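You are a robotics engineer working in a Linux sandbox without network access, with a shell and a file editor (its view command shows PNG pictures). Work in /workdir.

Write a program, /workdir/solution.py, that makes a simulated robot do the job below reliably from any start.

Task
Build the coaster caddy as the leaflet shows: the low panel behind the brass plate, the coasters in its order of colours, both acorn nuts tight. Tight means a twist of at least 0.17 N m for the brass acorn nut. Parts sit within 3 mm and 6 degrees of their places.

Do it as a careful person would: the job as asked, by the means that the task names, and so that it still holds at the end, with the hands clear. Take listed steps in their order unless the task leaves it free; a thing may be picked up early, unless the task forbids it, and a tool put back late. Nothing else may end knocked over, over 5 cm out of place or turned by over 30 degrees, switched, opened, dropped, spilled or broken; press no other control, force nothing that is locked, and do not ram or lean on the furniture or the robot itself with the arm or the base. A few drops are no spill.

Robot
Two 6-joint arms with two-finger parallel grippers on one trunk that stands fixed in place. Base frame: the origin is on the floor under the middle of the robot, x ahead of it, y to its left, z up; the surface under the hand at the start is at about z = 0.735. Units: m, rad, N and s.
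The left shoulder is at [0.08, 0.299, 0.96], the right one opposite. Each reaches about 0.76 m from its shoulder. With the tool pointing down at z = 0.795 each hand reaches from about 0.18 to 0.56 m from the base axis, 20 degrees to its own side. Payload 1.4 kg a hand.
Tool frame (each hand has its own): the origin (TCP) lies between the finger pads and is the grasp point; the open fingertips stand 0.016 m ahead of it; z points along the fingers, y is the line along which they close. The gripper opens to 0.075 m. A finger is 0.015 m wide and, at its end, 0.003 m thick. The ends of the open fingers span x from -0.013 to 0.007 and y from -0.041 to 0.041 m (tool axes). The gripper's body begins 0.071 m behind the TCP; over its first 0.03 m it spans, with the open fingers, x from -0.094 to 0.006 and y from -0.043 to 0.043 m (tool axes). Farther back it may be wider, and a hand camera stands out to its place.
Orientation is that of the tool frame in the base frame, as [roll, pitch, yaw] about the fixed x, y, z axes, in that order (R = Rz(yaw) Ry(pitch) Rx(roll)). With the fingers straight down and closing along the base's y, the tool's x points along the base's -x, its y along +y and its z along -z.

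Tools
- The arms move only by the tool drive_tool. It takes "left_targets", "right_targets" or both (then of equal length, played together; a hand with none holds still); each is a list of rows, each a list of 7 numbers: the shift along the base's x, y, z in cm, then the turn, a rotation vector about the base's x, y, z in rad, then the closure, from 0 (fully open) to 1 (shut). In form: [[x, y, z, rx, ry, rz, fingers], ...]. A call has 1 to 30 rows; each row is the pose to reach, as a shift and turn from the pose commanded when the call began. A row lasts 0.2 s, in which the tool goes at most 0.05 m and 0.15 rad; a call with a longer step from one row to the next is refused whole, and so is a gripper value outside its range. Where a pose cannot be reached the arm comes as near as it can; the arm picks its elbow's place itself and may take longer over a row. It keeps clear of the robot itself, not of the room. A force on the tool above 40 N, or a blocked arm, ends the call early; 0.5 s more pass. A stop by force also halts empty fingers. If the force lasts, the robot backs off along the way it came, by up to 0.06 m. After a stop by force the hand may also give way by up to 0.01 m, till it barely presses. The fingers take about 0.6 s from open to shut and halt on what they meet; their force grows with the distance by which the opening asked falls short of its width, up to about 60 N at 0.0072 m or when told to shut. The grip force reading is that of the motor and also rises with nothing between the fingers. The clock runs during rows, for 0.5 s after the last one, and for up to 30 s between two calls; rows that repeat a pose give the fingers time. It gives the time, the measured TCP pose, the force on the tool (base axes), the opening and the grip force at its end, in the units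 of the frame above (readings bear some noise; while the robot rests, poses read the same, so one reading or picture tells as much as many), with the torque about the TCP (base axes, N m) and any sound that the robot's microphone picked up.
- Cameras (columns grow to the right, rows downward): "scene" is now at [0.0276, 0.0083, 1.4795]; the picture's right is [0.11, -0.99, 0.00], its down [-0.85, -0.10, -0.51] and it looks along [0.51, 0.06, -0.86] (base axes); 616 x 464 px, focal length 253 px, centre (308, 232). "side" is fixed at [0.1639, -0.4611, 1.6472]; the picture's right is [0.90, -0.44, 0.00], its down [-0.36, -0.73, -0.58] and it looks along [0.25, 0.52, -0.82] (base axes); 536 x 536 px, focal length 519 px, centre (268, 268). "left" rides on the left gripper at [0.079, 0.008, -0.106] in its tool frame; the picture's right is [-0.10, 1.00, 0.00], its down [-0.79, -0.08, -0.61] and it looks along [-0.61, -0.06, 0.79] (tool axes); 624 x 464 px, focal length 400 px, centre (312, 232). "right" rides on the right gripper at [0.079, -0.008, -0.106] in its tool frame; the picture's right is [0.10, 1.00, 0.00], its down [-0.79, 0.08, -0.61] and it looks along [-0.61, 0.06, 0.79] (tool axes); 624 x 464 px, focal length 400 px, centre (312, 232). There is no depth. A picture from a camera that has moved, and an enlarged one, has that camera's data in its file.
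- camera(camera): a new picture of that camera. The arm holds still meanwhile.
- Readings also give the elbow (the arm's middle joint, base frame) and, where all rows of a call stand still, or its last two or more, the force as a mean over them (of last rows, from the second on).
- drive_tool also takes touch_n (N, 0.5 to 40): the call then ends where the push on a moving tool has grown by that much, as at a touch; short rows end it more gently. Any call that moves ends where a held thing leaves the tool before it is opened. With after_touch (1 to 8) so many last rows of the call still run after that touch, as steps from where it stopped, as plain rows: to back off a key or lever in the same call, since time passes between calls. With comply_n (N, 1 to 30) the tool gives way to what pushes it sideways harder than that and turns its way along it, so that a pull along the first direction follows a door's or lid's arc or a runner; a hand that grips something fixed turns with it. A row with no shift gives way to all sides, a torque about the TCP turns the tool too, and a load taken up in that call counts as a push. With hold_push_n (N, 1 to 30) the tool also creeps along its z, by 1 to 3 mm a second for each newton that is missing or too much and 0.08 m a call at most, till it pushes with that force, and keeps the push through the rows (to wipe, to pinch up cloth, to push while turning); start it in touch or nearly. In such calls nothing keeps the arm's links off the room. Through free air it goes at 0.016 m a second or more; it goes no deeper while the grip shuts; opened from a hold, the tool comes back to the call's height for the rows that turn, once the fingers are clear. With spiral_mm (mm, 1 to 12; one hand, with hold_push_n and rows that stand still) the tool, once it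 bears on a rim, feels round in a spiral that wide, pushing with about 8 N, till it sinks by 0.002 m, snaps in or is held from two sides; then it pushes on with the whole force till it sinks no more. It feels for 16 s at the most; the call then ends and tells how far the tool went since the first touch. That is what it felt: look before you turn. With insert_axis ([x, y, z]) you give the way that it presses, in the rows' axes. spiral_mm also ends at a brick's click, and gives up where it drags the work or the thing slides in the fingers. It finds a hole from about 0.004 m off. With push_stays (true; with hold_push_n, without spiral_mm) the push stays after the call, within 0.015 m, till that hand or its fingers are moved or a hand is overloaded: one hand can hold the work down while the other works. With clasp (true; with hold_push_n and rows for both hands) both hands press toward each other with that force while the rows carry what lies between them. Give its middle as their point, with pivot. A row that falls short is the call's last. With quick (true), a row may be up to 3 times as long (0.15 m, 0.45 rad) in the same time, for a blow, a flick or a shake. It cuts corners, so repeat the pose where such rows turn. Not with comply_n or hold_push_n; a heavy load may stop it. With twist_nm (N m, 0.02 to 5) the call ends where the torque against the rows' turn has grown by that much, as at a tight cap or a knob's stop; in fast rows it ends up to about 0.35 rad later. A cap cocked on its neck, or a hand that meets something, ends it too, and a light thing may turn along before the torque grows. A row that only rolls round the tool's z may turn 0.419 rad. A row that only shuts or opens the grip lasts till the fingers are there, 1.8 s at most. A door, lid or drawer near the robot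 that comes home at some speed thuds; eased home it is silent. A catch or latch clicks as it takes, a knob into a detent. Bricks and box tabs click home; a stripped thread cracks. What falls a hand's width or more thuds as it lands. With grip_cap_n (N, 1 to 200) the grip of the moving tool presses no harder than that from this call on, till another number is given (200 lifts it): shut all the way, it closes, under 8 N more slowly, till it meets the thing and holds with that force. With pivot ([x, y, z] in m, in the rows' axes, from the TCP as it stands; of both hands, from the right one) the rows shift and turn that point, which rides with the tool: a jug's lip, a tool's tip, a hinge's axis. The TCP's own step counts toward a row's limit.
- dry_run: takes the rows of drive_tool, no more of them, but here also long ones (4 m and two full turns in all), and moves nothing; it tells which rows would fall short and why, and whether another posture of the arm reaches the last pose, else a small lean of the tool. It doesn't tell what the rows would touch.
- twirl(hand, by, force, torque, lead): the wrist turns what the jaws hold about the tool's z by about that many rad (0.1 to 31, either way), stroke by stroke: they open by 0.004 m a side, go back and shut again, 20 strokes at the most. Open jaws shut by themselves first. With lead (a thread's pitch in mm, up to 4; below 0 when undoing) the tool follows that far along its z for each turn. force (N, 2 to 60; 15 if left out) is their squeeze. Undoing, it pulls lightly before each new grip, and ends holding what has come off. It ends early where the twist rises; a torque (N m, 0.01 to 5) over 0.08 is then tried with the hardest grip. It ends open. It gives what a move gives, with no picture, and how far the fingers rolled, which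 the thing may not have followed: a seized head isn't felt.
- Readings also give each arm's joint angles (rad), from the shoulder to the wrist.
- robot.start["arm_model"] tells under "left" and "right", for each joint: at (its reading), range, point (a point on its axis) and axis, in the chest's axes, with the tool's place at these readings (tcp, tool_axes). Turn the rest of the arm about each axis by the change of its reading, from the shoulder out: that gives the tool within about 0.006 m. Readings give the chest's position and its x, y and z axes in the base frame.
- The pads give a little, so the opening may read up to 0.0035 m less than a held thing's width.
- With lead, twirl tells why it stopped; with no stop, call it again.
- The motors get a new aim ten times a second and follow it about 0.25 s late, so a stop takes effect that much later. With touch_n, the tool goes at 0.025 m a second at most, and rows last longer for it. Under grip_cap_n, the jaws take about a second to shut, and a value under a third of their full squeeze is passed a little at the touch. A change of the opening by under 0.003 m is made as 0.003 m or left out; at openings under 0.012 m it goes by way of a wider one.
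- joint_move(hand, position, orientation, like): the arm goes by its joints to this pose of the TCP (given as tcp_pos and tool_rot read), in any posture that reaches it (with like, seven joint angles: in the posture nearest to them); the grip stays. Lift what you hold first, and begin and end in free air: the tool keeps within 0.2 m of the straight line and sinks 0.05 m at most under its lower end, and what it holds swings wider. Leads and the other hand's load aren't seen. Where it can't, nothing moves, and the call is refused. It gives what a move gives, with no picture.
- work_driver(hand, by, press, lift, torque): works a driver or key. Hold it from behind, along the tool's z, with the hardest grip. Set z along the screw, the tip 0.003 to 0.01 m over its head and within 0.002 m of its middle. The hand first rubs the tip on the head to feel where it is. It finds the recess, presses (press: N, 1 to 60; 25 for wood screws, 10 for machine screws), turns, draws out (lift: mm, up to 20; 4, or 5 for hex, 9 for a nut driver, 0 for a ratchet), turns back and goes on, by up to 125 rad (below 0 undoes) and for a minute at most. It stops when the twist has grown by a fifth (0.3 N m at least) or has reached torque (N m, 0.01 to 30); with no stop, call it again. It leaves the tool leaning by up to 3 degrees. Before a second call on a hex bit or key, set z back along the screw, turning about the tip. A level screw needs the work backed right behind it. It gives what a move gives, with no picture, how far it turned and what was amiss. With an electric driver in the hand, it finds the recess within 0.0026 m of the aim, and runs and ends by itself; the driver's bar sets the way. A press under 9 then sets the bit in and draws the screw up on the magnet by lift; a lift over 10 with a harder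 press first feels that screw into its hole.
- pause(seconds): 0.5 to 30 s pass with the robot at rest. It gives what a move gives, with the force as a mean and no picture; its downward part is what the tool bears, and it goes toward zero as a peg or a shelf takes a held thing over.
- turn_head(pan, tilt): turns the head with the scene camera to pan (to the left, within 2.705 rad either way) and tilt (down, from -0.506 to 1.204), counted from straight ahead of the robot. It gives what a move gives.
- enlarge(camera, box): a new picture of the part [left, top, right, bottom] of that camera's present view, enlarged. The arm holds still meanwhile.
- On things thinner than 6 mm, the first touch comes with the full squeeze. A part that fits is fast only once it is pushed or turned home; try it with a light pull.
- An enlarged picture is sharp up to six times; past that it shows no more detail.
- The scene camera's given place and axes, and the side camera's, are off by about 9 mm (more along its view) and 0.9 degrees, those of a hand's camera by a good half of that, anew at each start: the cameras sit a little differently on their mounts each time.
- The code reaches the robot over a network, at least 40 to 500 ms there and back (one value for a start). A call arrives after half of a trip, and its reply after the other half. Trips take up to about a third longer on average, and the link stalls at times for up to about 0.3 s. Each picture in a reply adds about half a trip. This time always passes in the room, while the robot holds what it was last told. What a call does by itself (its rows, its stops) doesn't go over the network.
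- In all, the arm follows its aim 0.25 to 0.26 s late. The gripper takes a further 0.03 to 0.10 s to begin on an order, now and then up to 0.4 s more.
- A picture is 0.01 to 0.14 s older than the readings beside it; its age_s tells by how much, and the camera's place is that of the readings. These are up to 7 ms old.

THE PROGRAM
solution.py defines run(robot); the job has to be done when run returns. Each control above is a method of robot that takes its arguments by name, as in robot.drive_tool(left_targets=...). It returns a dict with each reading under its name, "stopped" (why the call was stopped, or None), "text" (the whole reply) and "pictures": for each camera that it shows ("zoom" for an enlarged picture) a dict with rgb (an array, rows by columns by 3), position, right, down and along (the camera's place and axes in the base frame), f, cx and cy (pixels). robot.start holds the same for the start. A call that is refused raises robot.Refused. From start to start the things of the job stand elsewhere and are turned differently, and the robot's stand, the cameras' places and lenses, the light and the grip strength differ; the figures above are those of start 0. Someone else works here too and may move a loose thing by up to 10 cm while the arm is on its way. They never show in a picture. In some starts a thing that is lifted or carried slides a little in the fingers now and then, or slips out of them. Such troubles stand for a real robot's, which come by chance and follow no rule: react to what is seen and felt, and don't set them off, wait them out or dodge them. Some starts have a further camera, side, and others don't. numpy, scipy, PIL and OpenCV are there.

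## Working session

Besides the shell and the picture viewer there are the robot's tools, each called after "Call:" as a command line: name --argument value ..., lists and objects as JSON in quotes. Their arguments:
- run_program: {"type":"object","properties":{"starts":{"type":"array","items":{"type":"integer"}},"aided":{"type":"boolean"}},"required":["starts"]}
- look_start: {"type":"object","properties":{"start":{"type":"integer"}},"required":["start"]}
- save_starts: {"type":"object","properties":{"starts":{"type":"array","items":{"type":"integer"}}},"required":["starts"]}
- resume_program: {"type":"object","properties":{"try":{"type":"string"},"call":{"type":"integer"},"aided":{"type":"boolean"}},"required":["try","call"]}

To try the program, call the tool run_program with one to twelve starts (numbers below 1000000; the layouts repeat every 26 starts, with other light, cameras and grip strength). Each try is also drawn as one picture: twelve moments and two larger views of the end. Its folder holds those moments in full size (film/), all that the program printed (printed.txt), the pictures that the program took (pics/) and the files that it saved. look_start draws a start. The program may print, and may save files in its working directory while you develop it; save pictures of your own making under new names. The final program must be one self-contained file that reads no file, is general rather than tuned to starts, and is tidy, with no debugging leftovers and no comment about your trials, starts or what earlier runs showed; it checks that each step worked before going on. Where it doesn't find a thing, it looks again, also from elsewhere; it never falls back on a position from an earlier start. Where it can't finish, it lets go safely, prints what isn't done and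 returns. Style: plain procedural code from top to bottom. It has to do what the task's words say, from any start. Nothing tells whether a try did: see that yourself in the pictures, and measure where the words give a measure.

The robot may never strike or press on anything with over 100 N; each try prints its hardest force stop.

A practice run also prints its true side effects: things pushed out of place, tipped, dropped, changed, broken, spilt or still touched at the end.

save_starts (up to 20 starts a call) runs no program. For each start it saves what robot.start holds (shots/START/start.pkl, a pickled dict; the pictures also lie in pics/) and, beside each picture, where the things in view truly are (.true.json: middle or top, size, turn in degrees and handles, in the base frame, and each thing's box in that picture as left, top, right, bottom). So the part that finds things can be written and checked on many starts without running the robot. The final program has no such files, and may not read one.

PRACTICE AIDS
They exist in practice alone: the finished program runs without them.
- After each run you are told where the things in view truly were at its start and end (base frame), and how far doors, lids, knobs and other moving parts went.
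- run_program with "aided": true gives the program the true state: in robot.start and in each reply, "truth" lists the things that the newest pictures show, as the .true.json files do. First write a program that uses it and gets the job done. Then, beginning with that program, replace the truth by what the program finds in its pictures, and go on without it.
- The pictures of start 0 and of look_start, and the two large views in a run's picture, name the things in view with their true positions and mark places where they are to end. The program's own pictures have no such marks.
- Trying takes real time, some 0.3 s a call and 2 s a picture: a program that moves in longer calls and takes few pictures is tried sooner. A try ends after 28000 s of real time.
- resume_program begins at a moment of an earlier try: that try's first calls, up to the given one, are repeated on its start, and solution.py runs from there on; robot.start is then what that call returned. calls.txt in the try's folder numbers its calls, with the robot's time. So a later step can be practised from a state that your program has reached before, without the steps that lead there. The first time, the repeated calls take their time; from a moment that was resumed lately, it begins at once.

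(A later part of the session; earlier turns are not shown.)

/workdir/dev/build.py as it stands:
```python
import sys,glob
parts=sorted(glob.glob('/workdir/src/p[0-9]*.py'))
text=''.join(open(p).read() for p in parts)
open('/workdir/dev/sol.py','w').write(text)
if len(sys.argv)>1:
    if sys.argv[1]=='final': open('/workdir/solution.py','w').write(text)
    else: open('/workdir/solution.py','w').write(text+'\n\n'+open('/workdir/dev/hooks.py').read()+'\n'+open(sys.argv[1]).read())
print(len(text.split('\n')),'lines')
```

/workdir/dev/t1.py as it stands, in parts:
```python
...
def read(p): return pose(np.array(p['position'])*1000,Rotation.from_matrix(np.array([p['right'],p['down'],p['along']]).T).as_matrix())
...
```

```bash
cd /workdir/src; cat p5_looking.py p6_planning.py
```

```text
# ---------------------------------------------------------------- measuring with all cameras

IN_PLACE = spread((0.6, 0.6, 0.3), (0.4, 0.4, 0.6))
IN_HAND = spread((2, 0.15, 2), (0.15, 2, 0.15))
HELD_STILL = spread((0.4, 0.15, 0.4), (0.15, 0.5, 0.15))
ALONG_PADS = np.array([1, 0, 1, 0, 1, 0])
BASE_DRIFT = spread((0.7, 0.7, 0.01), (0.01, 0.01, 0.4))
HEAD_DRIFT = spread(0.3, 0.03)
SEEN, RECOGNISED = 0.35, 0.5  # the share of a thing's edges that confirms it, and that tells it from others


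def raised(T, height):
    return pose((0, 0, height)) @ T


def extent(thing, T=None):
    """The corners of the box around a thing, where it is or at T."""
    return apply(place_of(thing) if T is None else T, corners_of(thing.shape.low, thing.shape.high))


def riders(cell, frame):
    return [t for t in cell.things.values() if rides_with(t, frame)]


def refine(cell, views, loose=()):
    """Fits the hands, the base and the loose frames to the views, and learns from it."""
    arms = [arm for arm in cell.arms if arm.load or any(view.eye is arm.eye for view in views)]
    free = [(cell.things["base"], BASE_DRIFT), (cell.overview.eye, HEAD_DRIFT), *loose]
    free += [(arm.hand, hand_covariance(arm)) for arm in arms]
    found = fit(views, everything(cell), list(cell.things.values()), free, first_reach=10)
    for arm in arms:
        learn_errors(arm, found.covariance[arm.hand.name])
    return found


def tally(found, things):
    """How many edge pieces of these things were found, and how many should show."""
    return sum(found.count[t.name] * found.share[t.name] for t in things), sum(found.count[t.name] for t in things)


def is_seen(found, things, share=SEEN):
    good, count = tally(found, things)
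    return count >= 12 and good > share * count


def peaks(steps, scores, count, gap):
    """The steps that score best, each at least gap away from the others."""
    best = []
    while len(best) < count and scores.max() > 0.05:
        best.append(steps[scores.argmax()])
        scores = scores * (np.linalg.norm((steps - best[-1]) * np.repeat([1, 40], 3), axis=1) > gap)
    return best


def snap(cell, views, frame, steps, doubt, found):
    """Where what rides with a frame matches poorly, moves the frame by a step that matches clearly better."""
    things, own, start = everything(cell), riders(cell, frame), frame.pose
    good, count = tally(found, own)
    if good > 0.88 * count:
        return False
    trials = [((good + 2) / max(count, 1) + 0.06, start)]
    for step in peaks(steps, sum(sweep(view, things, own, frame, steps, 1.5) for view in views), 5, 5):
        frame.pose = start @ motion(step)
        good, shown = tally(fit(views, things, own, [(frame, doubt)], rounds=5, first_reach=6), own)
        trials.append((good / max(count, shown, 12), frame.pose))
    frame.pose = max(trials, key=lambda trial: trial[0])[1]
    return frame.pose is not start


def pictures(cell, arms, points):
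    """A view from each of these hands, and one of the points from the head."""
    return [hand_view(cell, arm) for arm in arms] + [scene_view(cell, points)]


def information(cell, eye, frames):
    """How much a picture from a hand's camera would tell about the frames."""
    view = Record(f=400.0, eye=eye, centre=np.array([311.5, 231.5]), size=np.array([624, 464]))
    things = everything(cell)
    e = expected_edges(view, things, [t for t in cell.things.values() if t.name != "board"])
    J = edge_slopes(view, e, things, frames) * np.minimum(e.contrast, 0.6)[:, None]
    return J.T @ J / (1 + len(J) / 400)


def viewpoints(cell, arm, poses, point):
    """Where the other hand best sees how this arm's load stands to the base, clear of its poses."""
    watcher, was = other_arm(cell, arm), [(a.hand, a.hand.pose) for a in cell.arms]
    busy = np.concatenate([arm_spheres(arm, joints, hand_spheres(30, arm.load))
                           for joints in [arm.joints, *[joints_for(arm, T) for T in poses]] if joints is not None])
    arm.hand.pose = poses[0]
    frames = [arm.grip, arm.hand, watcher.hand]
    known = information(cell, arm.eye, frames) + np.linalg.inv(block_diag(IN_HAND, *[spread(0.7, 0.15)] * 2))
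    lever = apply(inverse(poses[0]), np.array(point, float))
    slopes = np.r_[np.c_[np.eye(3), np.cross(np.eye(3), lever).T], np.c_[np.zeros((3, 3)), 50 * np.eye(3)]]
    slopes, options = np.c_[slopes, slopes, np.zeros((6, 6))], []
    for yaw, pitch in itertools.product(range(-120, 31, 15), (10, 25, 40)):
        for distance in (220, 270, 330, 400):
            T = looking_at(watcher, point, yaw * watcher.side, pitch, distance)
            joints = joints_for(watcher, T)
            if joints is None or joint_room(joints) < 0.05:
                continue
            spheres = arm_spheres(watcher, joints, hand_spheres(FULL_GAP))
            if room_between(spheres, busy) > ARM_ROOM + 10 and room_to_things(spheres, obstacles(cell)) > 20:
                watcher.hand.pose = T
                doubt = slopes @ np.linalg.inv(known + information(cell, watcher.eye, frames)) @ slopes.T
                options.append((np.sqrt(np.trace(doubt)) + 0.02 * np.abs(joints - watcher.joints).max(), T))
                break
    for hand, T in was:
        hand.pose = T
    return [T for _, T in sorted(options, key=lambda option: option[0])]


def watch(cell, arm, poses, point):
    """Brings the other hand to where it sees the point. Returns the hands that look on."""
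    watcher = other_arm(cell, arm)
    watcher.opening = FULL_GAP
    if any(travel(cell, watcher, T) for T in viewpoints(cell, arm, poses, point)[:4]):
        return [arm, watcher]
    park(cell, watcher)
    return [arm]


# ---------------------------------------------------------------- searching

def leeway(thing):
    """The steps by which a standing thing may be off its supposed place, and its doubt after the best one."""
    thin = thing.shape.high - thing.shape.low < 10
    turns = [span(9 * thin[1], 3), span(9 * thin[0], 3), span(0 if "nut" in thing.name else 6, 3)]
    doubt = spread((2, 2, 0.1), (0.2 + thin[1], 0.2 + thin[0], 2))
    return grid_steps(span(12, 2), span(12, 2), [0], *turns), doubt


def look_at(cell, arms, thing):
    """Measures a thing that stands free. Tells whether it is still there."""
    views, was, (steps, doubt) = pictures(cell, arms, extent(thing)), thing.pose, leeway(thing)
    found, share = refine(cell, views, [(thing, doubt)]), SEEN
    if snap(cell, views, thing, steps, doubt, found):
        found, share = refine(cell, views, [(thing, doubt)]), RECOGNISED
    if not is_seen(found, [thing], share):
        thing.pose = was
    return thing.pose is not was


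def outlooks(cell, point):
    """Views of the mat around a point: from the head, then from each hand in turn."""
    for arm in cell.arms:
        park(cell, arm)
    yield scene_view(cell, corners_of(point - (130, 130, 0), point + (130, 130, 130)))
    for y in (-200, 200):
        yield scene_view(cell, corners_of((-190, y - 200, 0), (190, y + 200, 50)))
    for arm in sorted(cell.arms, key=lambda arm: -arm.side * point[1]):
        for yaw in (-25, 25, -75):
            if travel(cell, arm, looking_at(arm, point + (0, 0, 30), yaw * arm.side, 25, 350)):
                yield hand_view(cell, arm)
        park(cell, arm)


def recognise(cell, thing, view, steps, doubt):
    """Tells whether the view shows a thing about where it has been put, and fits it there."""
    own = riders(cell, thing)
    found = fit([view], everything(cell), own, [(thing, doubt)])
    if snap(cell, [view], thing, steps, doubt, found):
        found = fit([view], everything(cell), own, [(thing, doubt)])
    return is_seen(found, own, RECOGNISED)


def room_around(cell, thing, points):
    return room_to_things(np.c_[points, np.zeros(len(points))], obstacles(cell, *riders(cell, thing)))


def likely_places(cell, thing, view):
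    """The poses on the mat at which a standing thing would best match the view."""
    own, T = riders(cell, thing), place_of(thing)
    mat = new_thing("mat", shape([], plain=[box((-900, 900), (-900, 900), (-9, 0), MAT)]))
    seen = cast(view, pixel_grid(np.zeros(2), view.size, 400), [mat]).point[:, :2].clip((-175, -370), (175, 370))
    centre, reach = (seen.max(0) + seen.min(0)) / 2, np.ptp(seen, axis=0) / 2
    middle = cast(view, view.size[None] * (0.5, 0.35), [mat]).point[0, :2].clip((-175, -370), (175, 370))
    put(thing, upright(*middle, 0, heading(T)), None)
    steps = grid_steps(span(reach[0], 3), span(reach[1], 3), yaw=span(0 if "nut" in thing.name else 42, 6))
    steps[:, :3] = (steps[:, :3] + (*(centre - middle), 0)) @ thing.pose[:3, :3]
    return [thing.pose @ motion(step) for step in peaks(steps, sweep(view, [*own, mat], own, thing, steps, 2), 8, 20)]


def look_for(cell, thing, view, seats=()):
    """Tells whether a view shows a thing: on or over one of the seats, where it was, or anywhere on the mat."""
    was, parent = place_of(thing), thing.parent
    for seat in seats:
        put(thing, seat, cell.things["base"])
        way = handling(thing.name)
        if recognise(cell, thing, view, grid_steps(z=np.arange(0, way.mouth, 2)), 2 * way.play):
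            return True
    put(thing, was, parent)
    core = (thing.shape.middle + thing.shape.middle.mean(0)) / 2
    for T in ([] if parent else [was]) + likely_places(cell, thing, view):
        put(thing, T, None)
        if recognise(cell, thing, view, *leeway(thing)) and room_around(cell, thing, apply(thing.pose, core)) > -1:
            return True
    put(thing, was, parent)
    return False


def find(cell, thing, seats=()):
    """Looks for a thing from one place after another."""
    for view in outlooks(cell, place_of(thing)[:3, 3] * (1, 1, 0)):
        refine(cell, [view])
        if look_for(cell, thing, view, seats):
            return
    raise Unfinished(f"the {thing.name} is nowhere to be seen standing on the board")


def name_coasters(cell):
    """Tells the coasters in the rack apart: the two reddest are burgundy, the two greenest green."""
    coasters = [cell.things.pop(f"coaster {k}") for k in range(6)]
    view = scene_view(cell, np.concatenate([extent(coaster) for coaster in coasters]))
    pixels = pixel_grid(np.zeros(2), view.size - 1, 30000)
    owner = cast(view, pixels, coasters + everything(cell)).owner
    redness = tones(view.image)[pixels[:, 1].astype(int), pixels[:, 0].astype(int), 1]
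    if min((owner == k).sum() for k in range(6)) < 20:
        raise Unfinished("the coasters' colours cannot be seen")
    ranks = np.argsort([np.median(redness[owner == k]) for k in range(6)]).reshape(3, 2)
    for pair, colour, code in zip(ranks, ("green", "black", "burgundy"), (GREEN, BLACK, WINE)):
        for which, k in zip(("first", "second"), sorted(pair)):
            name = f"{which} {colour} coaster"
            cell.things[name] = new_thing(name, coaster_shape(code), coasters[k].pose)


def find_nuts(cell):
    for name in ("right nut", "left nut"):
        cell.things[name] = new_thing(name, nut_shape(), upright(z=-100))
        find(cell, cell.things[name])


# ---------------------------------------------------------------- how parts are held

def slab_grips(across, spots, pitches):
    """Ways to hold a part by its faces: (hand in the part's frame, cost) for spots (along, up, cost)."""
    return [(tool_pose((along * (across == "y"), along * (across == "x"), up), yaw + 90 * (across == "x"), pitch),
             cost + (pitch / 50) ** 2 * 0.3)
            for along, up, cost in spots for yaw in (0, 180) for pitch in pitches]


def nut_grip(yaw, pitch):
    """The hand in a nut's frame when the fingertips hold its knurled wall."""
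    return tool_pose((0, 0, 8.5), yaw, pitch) @ pose((0, 0, -11.5))


def way_of(width, grips, mouth, entry, play, drops=(0,), turns=(0, 180), bite=4, twist=0, squeeze=200):
    """How a kind of part is handled.

    width: between the fingers; mouth: how high over its seat it meets the opening that takes it;
    entry: from where it comes to that; play: how far it may lie off its seat; drops: how high over
    its seat it may be let go; turns: which ways round it may sit; bite: how deep it is surely in;
    twist: by how much it is turned before it is let go; squeeze: the grip's force while it slides in.
    """
    return Record(width=width, grips=grips, mouth=mouth, entry=entry, play=play, drops=drops, turns=turns,
                  bite=bite, twist=twist, squeeze=squeeze)


def handling(name):
    if name.endswith("end"):
        spots = [(0, 105, 0), (-12, 96, 0.3), (12, 96, 0.3), (-24, 80, 1), (24, 80, 1)]
        return way_of(16, slab_grips("y", spots, range(0, 56, 5)), ROD_TOP - FLOOR, (0, 0, 15),
                      spread((0.6, 0.6, 2), (0.2, 0.2, 1)), turns=[0], squeeze=10)
    if name.endswith("panel"):
        tall = name.startswith("tall")
        spots = [(y, 58 if tall else 33, (y / 40) ** 2) for y in range(-45, 46, 15)]
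        return way_of(6, slab_grips("x", spots, range(-55, 56, 5)), SHOULDER, (-28, 0, 95) if tall else (-10, 0, 25),
                      spread((0.3, 0.7, 2), (0.5, 0.2, 0.2)), drops=range(0, 25, 6))
    if name.endswith("coaster"):
        spots = [(x, 81, (x / 35) ** 2) for x in range(-30, 31, 10)]
        return way_of(6, slab_grips("y", spots, range(0, 56, 5)), RIB_TOP - FLOOR, (0, 0, 92),
                      spread((1, 0.4, 2), (2, 0.5, 0.4)))
    if name.endswith("nut"):
        grips = [(nut_grip(yaw, pitch), pitch / 100) for yaw in range(0, 360, 20) for pitch in (25, 35, 45)]
        return way_of(24.5, grips, ROD_TOP - NUT_SEAT - THREAD_LENGTH, (0, 0, 25), spread((0.3, 0.3, 1), 0.1),
                      turns=range(0, 360, 20), bite=3, twist=-60)
    spots = [(y, up, (y / 35) ** 2 + (up - 14) / 8) for y in range(-45, 46, 15) for up in (14, 18)]
    return way_of(26, slab_grips("x", spots, range(-55, 56, 5)), ROD_TOP - FLOOR - END_HEIGHT, (0, 0, 15),
                  spread((1, 1, 2), (0.7, 0.7, 0.5)))


def opening_for(way):
    return way.width + 9


def hover_height(thing, grip):
    """How far over its grip the hand is clear of a thing."""
    return thing.shape.high[2] - grip[2, 3] + 30


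def grip_room(arm, joints, of_hand, things):
    """The room around a hand that grips. The fingertips may come close to the mat."""
    spheres = arm_spheres(arm, joints, of_hand)
    if (spheres[:, 2] - spheres[:, 3]).min() < 1.5:
        return 0
    spheres[:, 2] = np.maximum(spheres[:, 2], 9)
    return room_to_things(spheres, things, 8)


def plan_move(cell, thing, start, goals, way, failed, bound=np.inf):
    """The best way for one hand to take a thing from start to one of the goals, or None."""
    things, plans, best = obstacles(cell, thing), [], None
    of_hand = hand_spheres(opening_for(way))
    for arm, (grip, cost) in itertools.product(cell.arms, way.grips):
        taking = joints_for(arm, start @ grip)
        over = None if taking is None else joints_for(arm, raised(start @ grip, hover_height(thing, grip) + 10))
        cost += sum(plan.arm is arm and apart(plan.grip, grip) < 8 for plan in failed)
        for goal in goals if over is not None else ():
            mouth = raised(goal, way.mouth + 5)
            stops = (joints_for(arm, T @ grip) for T in (pose(way.entry) @ mouth, mouth, mouth @ upright(yaw=way.twist)))
            stops = list(itertools.takewhile(lambda joints: joints is not None, stops))
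            if len(stops) == 3:
                reach = min(joint_room(j) for j in (taking, over, *stops))
                plans.append(Record(arm=arm, grip=grip, goal=goal, way=way, taking=taking,
                                    cost=cost + 0.08 / reach + 0.1 * np.abs(over - stops[0]).max()))
    for plan in sorted(plans, key=lambda p: p.cost):
        if plan.cost > bound:
            break
        arm, base_cost = plan.arm, plan.cost
        room = min(grip_room(arm, plan.taking, of_hand, things),
                   room_to_things(arm_spheres(arm, plan.taking, BODY_SPHERES), [new_thing("", thing.shape, start)], 8))
        for drop in way.drops if room > 2 else ():
            giving = joints_for(arm, raised(plan.goal @ plan.grip, drop))
            least = 0 if giving is None else min(room, grip_room(arm, giving, of_hand, things))
            if least > 2 and base_cost + 8 / least - 1 + drop / 12 < bound:
                plan.cost, plan.room, plan.drop = base_cost + 8 / least - 1 + drop / 12, least, drop
                best, bound = plan, plan.cost
    return best


def clear_spots(cell, thing, spots):
    """Those of the poses on the mat at which a thing would stand clear of all else."""
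    return [spot for spot in spots if room_around(cell, thing, apply(raised(spot, 15), thing.shape.middle)) > 12]


def plan_part(cell, thing, seat, failed):
    """The next move of a part: to its seat, or else to a free spot from which that can be reached."""
    way, start = handling(thing.name), place_of(thing)
    goals = [seat @ upright(yaw=turn) for turn in way.turns]
    direct = plan_move(cell, thing, start, goals, way, failed)
    best, bound = direct, 12 if direct is None else direct.cost - 4
    resting = way_of(way.width, way.grips, 0, (0, 0, 40), way.play)
    spots = [upright(-108, y, 0, yaw) for y in (20, -10, 50) for yaw in (0, 90, -90)]
    for spot in clear_spots(cell, thing, spots) if bound > 0 else ():
        second = plan_move(cell, thing, spot, goals, way, [], bound)
        first = second and plan_move(cell, thing, start, [spot], resting, failed, bound - second.cost)
        if first:
            best, bound = first, first.cost + second.cost
    return best


def assembly():
    """The parts in the leaflet's order, each with its seat on the base: for a nut, the start of its thread."""
    seats = {"right end": upright(0, -ROD_Y, FLOOR), "left end": upright(0, ROD_Y, FLOOR, 180),
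             "tall panel": upright(GROOVE_X, 0, FLOOR), "low panel": upright(-GROOVE_X, 0, FLOOR)}
    for k, colour in enumerate(("black", "green", "burgundy")):
        for which, side in (("first", -1), ("second", 1)):
            seats[f"{which} {colour} coaster"] = upright(0, side * (k + 0.5) * SLOT_PITCH, FLOOR)
    seats["handle"] = upright(0, 0, FLOOR + END_HEIGHT)
    for name, y in (("right nut", -ROD_Y), ("left nut", ROD_Y)):
        seats[name] = upright(0, y, NUT_SEAT + THREAD_LENGTH)
    return seats
```

```bash
cd /workdir/src; cat p7_handling.py p8_job.py; cat ../dev/hooks.py
```

```text
# ---------------------------------------------------------------- taking and placing

SLIDES = grid_steps(span(15, 1.5), [0], span(15, 1.5), pitch=span(20, 2))
TAPS = [(0, 0), (0, 0), (0, 0.6), (0, -0.6), (0.7, 0), (-0.7, 0), (0.7, 0.9), (-0.7, -0.9), (0.7, -0.9), (-0.7, 0.9)]


def set_opening(cell, arm, opening, **options):
    """Opens or shuts the fingers, with the arm eased where it stands."""
    arm.opening = opening
    drive(cell, arm, [arm.read] * 3, **options)


def hand_for(arm, T):
    """The hand's pose at which its load is at T."""
    return T @ inverse(arm.grip.pose @ arm.load.pose)


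def rise(cell, arm, height):
    """Lifts the hand by height, or by as much of it as the arm can."""
    for share in np.linspace(1, 0.1, 10):
        T = raised(arm.hand.pose, share * height)
        joints = joints_for(arm, T)
        if joints is not None and joint_room(joints) > min(0.04, joint_room(arm.joints)):
            return straight(cell, arm, T, speed=12, rest=0)
    return False


def swing(cell, arm, axis, grip, angle, sink=0, **options):
    """Turns the hand about an upright axis, starting from the pose grip in that axis' frame."""
    path = (joints_for(arm, axis @ upright(z=-sink * min(1, 10 * share), yaw=angle * share) @ grip)
            for share in eased(2 + int(abs(angle) / 5)))
    path = itertools.takewhile(lambda joints: joints is not None, path)
    return drive(cell, arm, [as_read(arm, joints) for joints in path], **options)


def holds(arm, way):
    return way.width - 3.5 < arm.gap < way.width + 1.5


def approach(cell, arm, thing, grip, way):
    """Brings the open fingers around a thing, checking from above that it is there."""
    height, arm.opening = hover_height(thing, grip), opening_for(way)
    if not travel(cell, arm, raised(place_of(thing) @ grip, height)) or not look_at(cell, [arm], thing):
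        return False
    T = place_of(thing) @ grip
    for level in (height - 10, 0):
        straight(cell, arm, raised(T, level))
    if 1.2 < apart(arm.hand.pose, T) < 5:
        straight(cell, arm, T)
    if apart(arm.hand.pose, T) < 3.5:
        return True
    rise(cell, arm, height)
    return False


def take(cell, thing, plan):
    """Grips a thing and lifts it. Tells whether the hand has it."""
    arm = plan.arm
    if not approach(cell, arm, thing, plan.grip, plan.way):
        return False
    arm.grip.pose = motion(between(arm.hand.pose, place_of(thing) @ plan.grip) * ALONG_PADS)
    set_opening(cell, arm, 0, grip_cap_n=200)
    if not holds(arm, plan.way):
        set_opening(cell, arm, opening_for(plan.way))
        rise(cell, arm, hover_height(thing, plan.grip))
        return False
    thing.parent, thing.pose, arm.load = arm.grip, inverse(plan.grip), thing
    rise(cell, arm, 120)
    return True


def let_go(cell, arm, way, parent):
    """Opens the fingers and draws the hand up from what it held."""
    thing, height = arm.load, hover_height(arm.load, inverse(arm.grip.pose @ arm.load.pose))
    put(thing, place_of(thing), parent)
    arm.load = None
    set_opening(cell, arm, opening_for(way) - 2)
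    rise(cell, arm, height + 15)


def seat_of(cell, thing, seat):
    """Where a part has to go now: panels follow the grooves of the ends, all else the base."""
    T = place_of(cell.things["base"]) @ seat
    if not thing.name.endswith("panel"):
        return T
    right, left = [apply(inverse(T) @ place_of(cell.things[name]), np.array([s * seat[0, 3], 3.4, SHOULDER]))
                   for name, s in (("right end", 1), ("left end", -1))]
    return T @ upright((left + right)[0] / 2, 0, 0, -np.degrees(np.arctan((left - right)[0] / (left - right)[1])))


def off_seat(cell, thing, seat):
    """How far a part is from its seat, whichever way round it may sit."""
    return min(apart(seat_of(cell, thing, seat) @ upright(yaw=turn), place_of(thing), 25)
               for turn in handling(thing.name).turns)


def look_at_load(cell, arms, goal, hold=IN_HAND):
    """Measures how the first arm's load stands to its goal, finding it again if it has slid."""
    thing, grip = arms[0].load, arms[0].grip
    views = pictures(cell, arms, np.r_[extent(thing)[::2], extent(thing, goal)])
    ends = [(cell.things[name], IN_PLACE) for name in ("right end", "left end") if thing.name.endswith("panel")]
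    grip.pose = motion(between(np.eye(4), grip.pose) * ALONG_PADS)
    found = refine(cell, views, [(grip, hold), *ends])
    if snap(cell, views, grip, SLIDES, IN_HAND, found):
        found = refine(cell, views, [(grip, IN_HAND), *ends])
    return found


def enter(cell, arms, seat, way):
    """Lines the load up over its opening and taps it down until it goes in."""
    arm, thing = arms[0], arms[0].load
    for attempt, tap in enumerate(TAPS):
        for level in (7, 2.5, -5.5, -9):
            goal = raised(seat_of(cell, thing, seat), way.mouth) @ upright(*tap)
            straight(cell, arm, hand_for(arm, raised(goal, level)), speed=8 if level > 5 else 3, touching=level < 0)
            depth = -between(goal, place_of(thing))[2]
            if depth > way.bite:
                return True
            if level == 7 and attempt == 0 or level < 0 and depth < 2:
                look_at_load(cell, arms, goal)
            if level < 0 and -between(goal, place_of(thing))[2] < 2:
                break
    return False


def slide_in(cell, arms, seat, plan):
    """Slides the load down its guide, backing off and looking where it binds. Tells whether it got there."""
    arm, thing, binds = arms[0], arms[0].load, 0
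    end = plan.drop + 1.5
    stations = [h for h in (115, 80, 45, 18) if end + 8 < h < plan.way.mouth - 12] + [end] * 3
    while stations and binds < 4:
        goal = raised(seat_of(cell, thing, seat), stations[0])
        straight(cell, arm, hand_for(arm, goal), speed=6, grip_cap_n=plan.way.squeeze)
        miss = between(goal, place_of(thing))
        if miss[2] > 4:
            straight(cell, arm, hand_for(arm, raised(goal, miss[2] + 5)))
            look_at_load(cell, arms, goal)
            binds += 1
        elif stations.pop(0) == 18:
            look_at_load(cell, arms, goal, HELD_STILL)
        elif len(stations) < 3 and np.hypot(*miss[:2]) < 0.9 and miss[2] < 1.5:
            return True
    return not stations


def start_thread(cell, arms, seat, plan):
    """Turns a nut that has gone over its rod into the thread. Tells whether it sits there."""
    arm, nut = arms[0], arms[0].load
    look_at_load(cell, arms, seat_of(cell, nut, seat))
    axis = seat_of(cell, nut, seat)
    if apart(axis, place_of(nut), 25) > 2:
        return False
    swing(cell, arm, axis, inverse(axis) @ arm.hand.pose, plan.way.twist, 1.5, touching=True, twist_nm=0.2)
    return True


def insert(cell, thing, plan, seat):
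    """Carries the load to its seat and lets it go there. Tells whether it went in."""
    arm, way, base = plan.arm, plan.way, cell.things["base"]
    mouth = raised(seat_of(cell, thing, seat), way.mouth)
    if not travel(cell, arm, hand_for(arm, pose(way.entry) @ raised(mouth, 5))):
        return False
    poses = [hand_for(arm, raised(mouth, height) @ upright(yaw=way.twist * share))
             for height, share in ((5, 0), (-way.mouth / 2, 0.5), (plan.drop - way.mouth, 1))]
    arms = watch(cell, arm, poses, mouth[:3, 3])
    found = look_at_load(cell, arms, mouth)
    if not is_seen(found, riders(cell, base)):
        look_for(cell, base, scene_view(cell, extent(base) * (2, 2, 1)))
        return False
    if not is_seen(found, [thing]):
        return False
    if not (enter(cell, arms, seat, way) and (start_thread if way.twist else slide_in)(cell, arms, seat, plan)):
        rise(cell, arm, between(place_of(thing), raised(mouth, way.entry[2] + 5))[2])
        return False
    step = between(seat_of(cell, thing, seat), place_of(thing))
    let_go(cell, arm, way, base)
    put(thing, seat_of(cell, thing, seat) @ motion(step * (1, 1, 0, 0, 0, not way.twist)), base)
    if not is_seen(refine(cell, pictures(cell, arms, extent(thing)), [(thing, way.play)]), [thing]):
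        find(cell, thing, [seat_of(cell, thing, seat)])
    return True


def set_down(cell, arm, spots):
    """Stands the load on the first of the spots that the hand can get to. Tells whether there was one."""
    thing = arm.load
    way, things = handling(thing.name), obstacles(cell)
    for spot in spots:
        joints = joints_for(arm, hand_for(arm, spot))
        if (joints is not None and grip_room(arm, joints, hand_spheres(opening_for(way)), things) > 2
                and travel(cell, arm, hand_for(arm, raised(spot, 45)))):
            straight(cell, arm, hand_for(arm, raised(spot, 10)))
            look_at_load(cell, [arm], spot)
            straight(cell, arm, hand_for(arm, raised(spot, 3)))
            straight(cell, arm, hand_for(arm, raised(spot, -2)), speed=3, touching=True)
            let_go(cell, arm, way, None)
            return True
    return False


def put_aside(cell, arm):
    """Stands the load anywhere on the mat where there is room."""
    spots = [upright(x, y, 0, yaw) for x, y in itertools.product((-108, 115), (20, -40, 80))
             for yaw in heading(place_of(arm.load)) // 90 * 90 + np.array([0, 90, -90, 180])]
    return set_down(cell, arm, clear_spots(cell, arm.load, spots))


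def move_part(cell, thing, seat, plan):
    """Carries out a plan. Tells whether the part is afterwards known to stand somewhere."""
    arm, turned = plan.arm, inverse(place_of(cell.things["base"])) @ plan.goal
    if not take(cell, thing, plan):
        return False
    if plan.way.mouth:
        done = insert(cell, thing, plan, turned) or insert(cell, thing, plan, turned)
    else:
        done = set_down(cell, arm, [plan.goal])
    if not (done or put_aside(cell, arm)):
        raise Unfinished(f"the {thing.name} could neither be fitted nor put down")
    return True


def fit_part(cell, thing, seat):
    """Brings a part to its seat, finding it again and trying anew after each mishap."""
    failed = []
    for attempt in range(8):
        plan, origin = plan_part(cell, thing, place_of(cell.things["base"]) @ seat, failed), place_of(thing)
        if plan is None:
            raise Unfinished(f"no hand can take the {thing.name} to its place")
        try:
            known, seats = move_part(cell, thing, seat, plan), [origin] if thing.parent else []
        except Slipped:
            known, seats, plan.arm.load = False, [seat_of(cell, thing, seat)], None
            put(thing, origin, None)
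            rise(cell, plan.arm, 60)
        if not known:
            find(cell, thing, seats)
        if off_seat(cell, thing, seat) < (2.4 if attempt < 2 else 3):
            return
        failed.append(plan)
    raise Unfinished(f"the {thing.name} did not go into its place")


# ---------------------------------------------------------------- tightening the nuts

SNUG_TWIST, TIGHT_TWIST = 0.15, 0.32  # N m as read; the second leaves room for the joints' friction over 0.17
LONGEST_STROKE, WRENCH_STROKE = 135, 70


def plan_strokes(cell, nut):
    """The hand, its pitch and the range of yaw that turn a nut on its rod farthest at a time."""
    axis, things = pose(place_of(nut)[:3, 3]), obstacles(cell, nut, cell.things["handle"])
    of_hand, plans = hand_spheres(opening_for(handling(nut.name))), []
    for arm, pitch in itertools.product(cell.arms, range(20, 46, 5)):
        def is_free(yaw):
            low, high = [joints_for(arm, raised(axis, h) @ nut_grip(yaw, pitch)) for h in (-THREAD_LENGTH, 15)]
            return (low is not None and high is not None and min(joint_room(low), joint_room(high)) > 0.07
                    and room_to_things(arm_spheres(arm, low, of_hand), things, 10) > 9)

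        runs = [list(run) for free, run in itertools.groupby(range(-135, 136, 5), is_free) if free]
        plans += [Record(arm=arm, pitch=pitch, middle=np.mean(run), stroke=min(np.ptp(run), LONGEST_STROKE),
                         worth=min(np.ptp(run), LONGEST_STROKE + 20) - pitch) for run in runs]
    return max([plan for plan in plans if plan.stroke >= 45], key=lambda plan: plan.worth, default=None)


def rod_axis(cell, nut, height):
    """An upright frame on a nut's rod, so high over the handle."""
    return pose(apply(place_of(cell.things["base"]), np.array([0, assembly()[nut.name][1, 3], NUT_SEAT + height])))


def wrench(cell, arm, axis, grip, stroke):
    """Turns a seated nut on in small steps. Tells whether the twist has twice been read as tight."""
    tight = 0
    for angle in np.arange(3, stroke, 3):
        joints = joints_for(arm, axis @ upright(yaw=-angle) @ grip)
        if joints is None or not drive(cell, arm, [as_read(arm, joints)] * 3, touching=True):
            return False
        tight += arm.twist > TIGHT_TWIST
        if tight == 2:
            return True
    return False


def tighten(cell, nut):
    """Screws a nut down stroke by stroke, watching it sink, and pulls it tight."""
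    way, plan = handling(nut.name), plan_strokes(cell, nut)
    if plan is None:
        raise Unfinished(f"no hand can turn the {nut.name}")
    arm, height, snug, tight = plan.arm, THREAD_LENGTH, False, False
    put(nut, rod_axis(cell, nut, height), cell.things["base"])
    if not any(approach(cell, arm, nut, nut_grip(plan.middle, plan.pitch), way) for _ in range(3)):
        raise Unfinished(f"the fingers did not get around the {nut.name} on its rod")
    for _ in range(int(2 * 360 * THREAD_LENGTH / THREAD_PITCH / plan.stroke)):
        stroke, axis = min(plan.stroke, WRENCH_STROKE) if snug else plan.stroke, rod_axis(cell, nut, height)
        yaw = heading(arm.hand.pose)
        swing(cell, arm, axis, nut_grip(yaw, plan.pitch), plan.middle + stroke / 2 - yaw)
        set_opening(cell, arm, 0, grip_cap_n=200)
        yaw, grip, stopped = heading(arm.hand.pose), inverse(axis) @ arm.hand.pose, False
        if holds(arm, way) and snug:
            tight = wrench(cell, arm, axis, grip, stroke)
        elif holds(arm, way):
            stopped = not swing(cell, arm, axis, grip, -stroke, 1, touching=True, twist_nm=SNUG_TWIST)
        height -= (yaw - heading(arm.hand.pose)) / 360 * THREAD_PITCH
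        set_opening(cell, arm, opening_for(way))
        put(nut, rod_axis(cell, nut, max(height, 0)), cell.things["base"])
        refine(cell, [hand_view(cell, arm)], [(nut, way.play)])
        height = np.clip(nut.pose[2, 3] - NUT_SEAT, 0, THREAD_LENGTH + 1)
        snug = stopped and height < 1.5
        if tight:
            break
    rise(cell, arm, 50)
    if not tight or height > 1.5:
        raise Unfinished(f"the {nut.name} did not get tight")


# ---------------------------------------------------------------- the job

def misplaced(cell):
    """Looks the finished caddy over. Returns the parts that are not seen in their places."""
    seats = {name: raised(seat, -THREAD_LENGTH * name.endswith("nut")) for name, seat in assembly().items()}
    doubtful = [cell.things[name] for name in seats]
    for view in outlooks(cell, place_of(cell.things["base"])[:3, 3]):
        found = refine(cell, [view], [(thing, IN_PLACE) for thing in doubtful])
        doubtful = [thing for thing in doubtful
                    if not (is_seen(found, [thing]) and off_seat(cell, thing, seats[thing.name]) < 3)]
        if not doubtful:
            break
    return [thing.name for thing in doubtful]


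def withdraw(cell):
    """Puts down what a hand still holds and takes both hands away."""
    for arm in cell.arms:
        try:
            if arm.load is None or put_aside(cell, arm):
                park(cell, arm)
        except (Slipped, cell.robot.Refused):
            arm.load = None


def prepare(cell):
    """Finds the board and the parts, and learns the arms' errors."""
    for arm in cell.arms:
        park(cell, arm)
    find_board(cell)
    name_coasters(cell)
    for arm in cell.arms:
        calibrate(cell, arm)
        park(cell, arm)
    find_nuts(cell)


def run(robot):
    cell, seats = new_cell(robot), assembly()
    undone = list(seats)
    try:
        prepare(cell)
        for name, seat in seats.items():
            fit_part(cell, cell.things[name], seat)
            if name.endswith("nut"):
                tighten(cell, cell.things[name])
            undone.remove(name)
        undone = misplaced(cell)
    except (Unfinished, robot.Refused) as trouble:
        print(f"Stopped: {trouble}.")
    withdraw(cell)
    print("Not done: " + ", ".join(undone) if undone else "The caddy is built and both nuts are tight.")
# ---- development hooks
import pickle as _pk, os as _os, time as _time, sys as _sys, traceback as _tb
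np.set_printoptions(precision=2, suppress=True, linewidth=200)
class _Proxy:
    def __init__(s, robot):
        s.r=robot; s.start=robot.start; s.Refused=robot.Refused; s.n=0; s.f=open('trace.txt','w'); s.t=0; s.log=[]; s.t0=_time.time(); s.real={}
    def __getattr__(s, name):
        fn=getattr(s.r,name)
        def call(**kw):
            s.n+=1;t=_time.time()
            try: r=fn(**kw)
            except Exception as e:
                note(s.n,name,'REFUSED',e); raise
            a=s.real.setdefault(name,[0,0]);a[0]+=1;a[1]+=_time.time()-t
            s.t=r.get('time',s.t)
            txt=[x for x in r['text'].split('\n') if not x.startswith(('left_','right_','chest','head','time')) and 'joints allow' not in x]
            opt={k:v for k,v in kw.items() if not k.endswith('targets')}
            rows=''.join(k[0]+str(len(v)) for k,v in kw.items() if k.endswith('targets'))
            h='left' if 'left_targets' in kw else 'right'
            ex='' if 'time' not in r else f"F{r[h+'_wrist_force']} Mz{r[h+'_ft_torque'][2]} gap {1000*r[h+'_finger_gap']:.1f} {r[h+'_finger_force']}"
            if name not in('camera','enlarge'): s.f.write(f"  #{s.n} t{s.t} {name if name!='drive_tool' else ''}{rows} {opt or ''} {ex} {r['stopped'] or ''} {txt or ''}\n")
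            s.log.append((s.n,name,kw,{k:v for k,v in r.items() if k not in('pictures','text')}))
            return r
        return call
_P=None
def note(*a):
    _P.f.write(f'[{_P.n}] '+' '.join(str(x) for x in a)+'\n'); _P.f.flush()
def say(*a):
    print(*a); note(*a)
def deg(d): return np.asarray(d)*np.repeat([1,180/np.pi],3)
def save_state(cell,tag):
    r=cell.robot; cell.robot=None
    _pk.dump(cell,open(f'state_{_P.n:04d}_{tag.replace(" ","_")}.pkl','wb')); cell.robot=r
def load_state(robot,fn):
    cell=_pk.load(open(fn,'rb')); cell.robot=robot; _P.n=int(_os.path.basename(fn).split('_')[1]); return cell
def _overlay(view,things,used=None,z=1):
    used=used or [t for t in things if len(t.shape.middle)]
    e=expected_edges(view,things,used)
    im=cv2.resize((255*(view.image/255.)**.7).astype(np.uint8),None,fx=z,fy=z,interpolation=cv2.INTER_CUBIC)
    if not len(e.point): return im
    off,w=find_edges(view,e,np.full(len(e.point),3.))
    f=lambda p:tuple(int(x) for x in ((p+.5)*z-.5)*16)
    for i in np.flatnonzero(~e.line):
        col=(255,0,0) if w[i]==0 else ((0,255,0) if abs(off[i])<.8 else (255,255,0))
        cv2.line(im,f(e.pixel[i]-e.along[i]*.4),f(e.pixel[i]+e.along[i]*.4),col,1,cv2.LINE_AA,4)
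    return im
def _begin(robot):
    global _P
    _P=_Proxy(robot); return _P
def _end():
    note('real',round(_time.time()-_P.t0),{k:(v[0],round(v[1])) for k,v in _P.real.items()},'cpu',round(_time.process_time()))
    _pk.dump(_P.log,open('log.pkl','wb')); _P.f.flush()
def _desc(p):
    if not p: return 'NONE'
    g=p.grip;z=g[:3,2];y=g[:3,1]
    yaw=np.degrees(np.arctan2(-y[0],y[1]));pit=np.degrees(np.arctan2(z@[np.cos(np.radians(yaw)),np.sin(np.radians(yaw)),0],-z[2]))
    return f"{p.arm.name[0]} at {g[:3,3].round()} yaw {yaw:.0f} pitch {pit:.0f} goal {p.goal[:3,3].round()} {np.degrees(np.arctan2(p.goal[1,0],p.goal[0,0])):.0f} cost {p.cost:.2f} room {p.room:.1f} drop {p.drop}"
_G=Record(seat=None,thing=None,cell=None)
def _rel(cell):
    if _G.thing is None or _G.seat is None: return ''
    return deg(between(seat_of(cell,_G.thing,_G.seat),place_of(_G.thing)))
def _wrap(name,show=None,before=None):
    fn=globals()[name]
    def w(*a,**k):
        if before: before(*a,**k)
        r=fn(*a,**k)
        if show: show(r,*a,**k)
        return r
    globals()[name]=w
def _show_refine(f,cell,views,loose=(),*a):
    names=['board','base']+[a.load.name for a in cell.arms if a.load]+[t.name for t,_ in loose if t.shape]
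    note('look',' '.join(f"{k}:{f.count[k]}/{f.share[k]:.2f}" for k in names if k in f.count),'rel',_rel(cell),'base',deg(between(np.eye(4),cell.things['base'].pose))[[0,1,5]],*[f"grip {deg(between(np.eye(4),a.grip.pose))}" for a in cell.arms if a.load])
    ims=[_overlay(v,everything(cell),z=1.5) for v in views]
    h=max(i.shape[0] for i in ims)
    cv2.imwrite(f'o_{_P.n:04d}.jpg',np.hstack([np.pad(i,((0,h-i.shape[0]),(0,0),(0,0))) for i in ims])[...,::-1])
def _set_seat(cell,thing,plan,seat): _G.thing,_G.seat=thing,seat
def _no_seat(*a,**k): _G.thing=None
def _nut_seat(cell,nut): _G.thing,_G.seat=nut,raised(assembly()[nut.name],-THREAD_LENGTH)
def _xy(t): return deg(between(np.eye(4),place_of(t)))
_wrap('refine',_show_refine)
_wrap('plan_part',lambda r,cell,thing,*a:note('PLAN',thing.name,_desc(r)))
_wrap('take',lambda r,cell,thing,plan:note('TAKE',thing.name,r),_no_seat)
_wrap('insert',lambda r,cell,thing,*a:note('INSERT',thing.name,r,_rel(cell)),_set_seat)
_wrap('enter',lambda r,*a:note('ENTER',r))
_wrap('slide_in',lambda r,*a:r or note('SLIDE_IN failed'))
_wrap('put_aside',lambda r,*a:note('PUT_ASIDE',r))
_wrap('snap',lambda r,cell,views,frame,*a:r and note('SNAP',frame.name,deg(between(np.eye(4),frame.pose))))
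_wrap('look_for',lambda r,cell,thing,*a:note('LOOK_FOR',thing.name,r,_xy(thing),getattr(thing.parent,'name',None)))
_wrap('plan_strokes',lambda r,*a:note('STROKES',r and (r.arm.name,r.pitch,r.middle,r.stroke)))
_wrap('wrench',lambda r,*a:note('WRENCH',r))
_wrap('prepare',lambda r,cell:save_state(cell,'ready'))
_wrap('fit_part',lambda r,cell,thing,seat:(note('FITTED',thing.name,round(off_seat(cell,thing,seat),2)),save_state(cell,thing.name)))
_wrap('tighten',lambda r,cell,nut:(note('TIGHT',nut.name),save_state(cell,'tight '+nut.name)),_nut_seat)
_wrap('misplaced',lambda r,cell:note('MISPLACED',r),_no_seat)
_wrap('travel',lambda r,cell,arm,T:r or note('travel failed',arm.name,T[:3,3]))
_wrap('straight',lambda r,cell,arm,T,**k:note('   ->',r if not r else '', 'rel' if arm.load and _G.thing else 'err',_rel(cell) if arm.load and _G.thing else deg(between(T,arm.hand.pose))))
_run=run
def run(robot):
    robot=_begin(robot)
    _pk.dump(robot.start,open('start.pkl','wb'))
    try: _run(robot)
    except Exception: say(_tb.format_exc())
    _end()
```

```bash
cd /workdir/dev; python3 build.py e0.py; python3 -c "import ast;ast.parse(open('/workdir/solution.py').read())"
```

```text
1741 lines
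```

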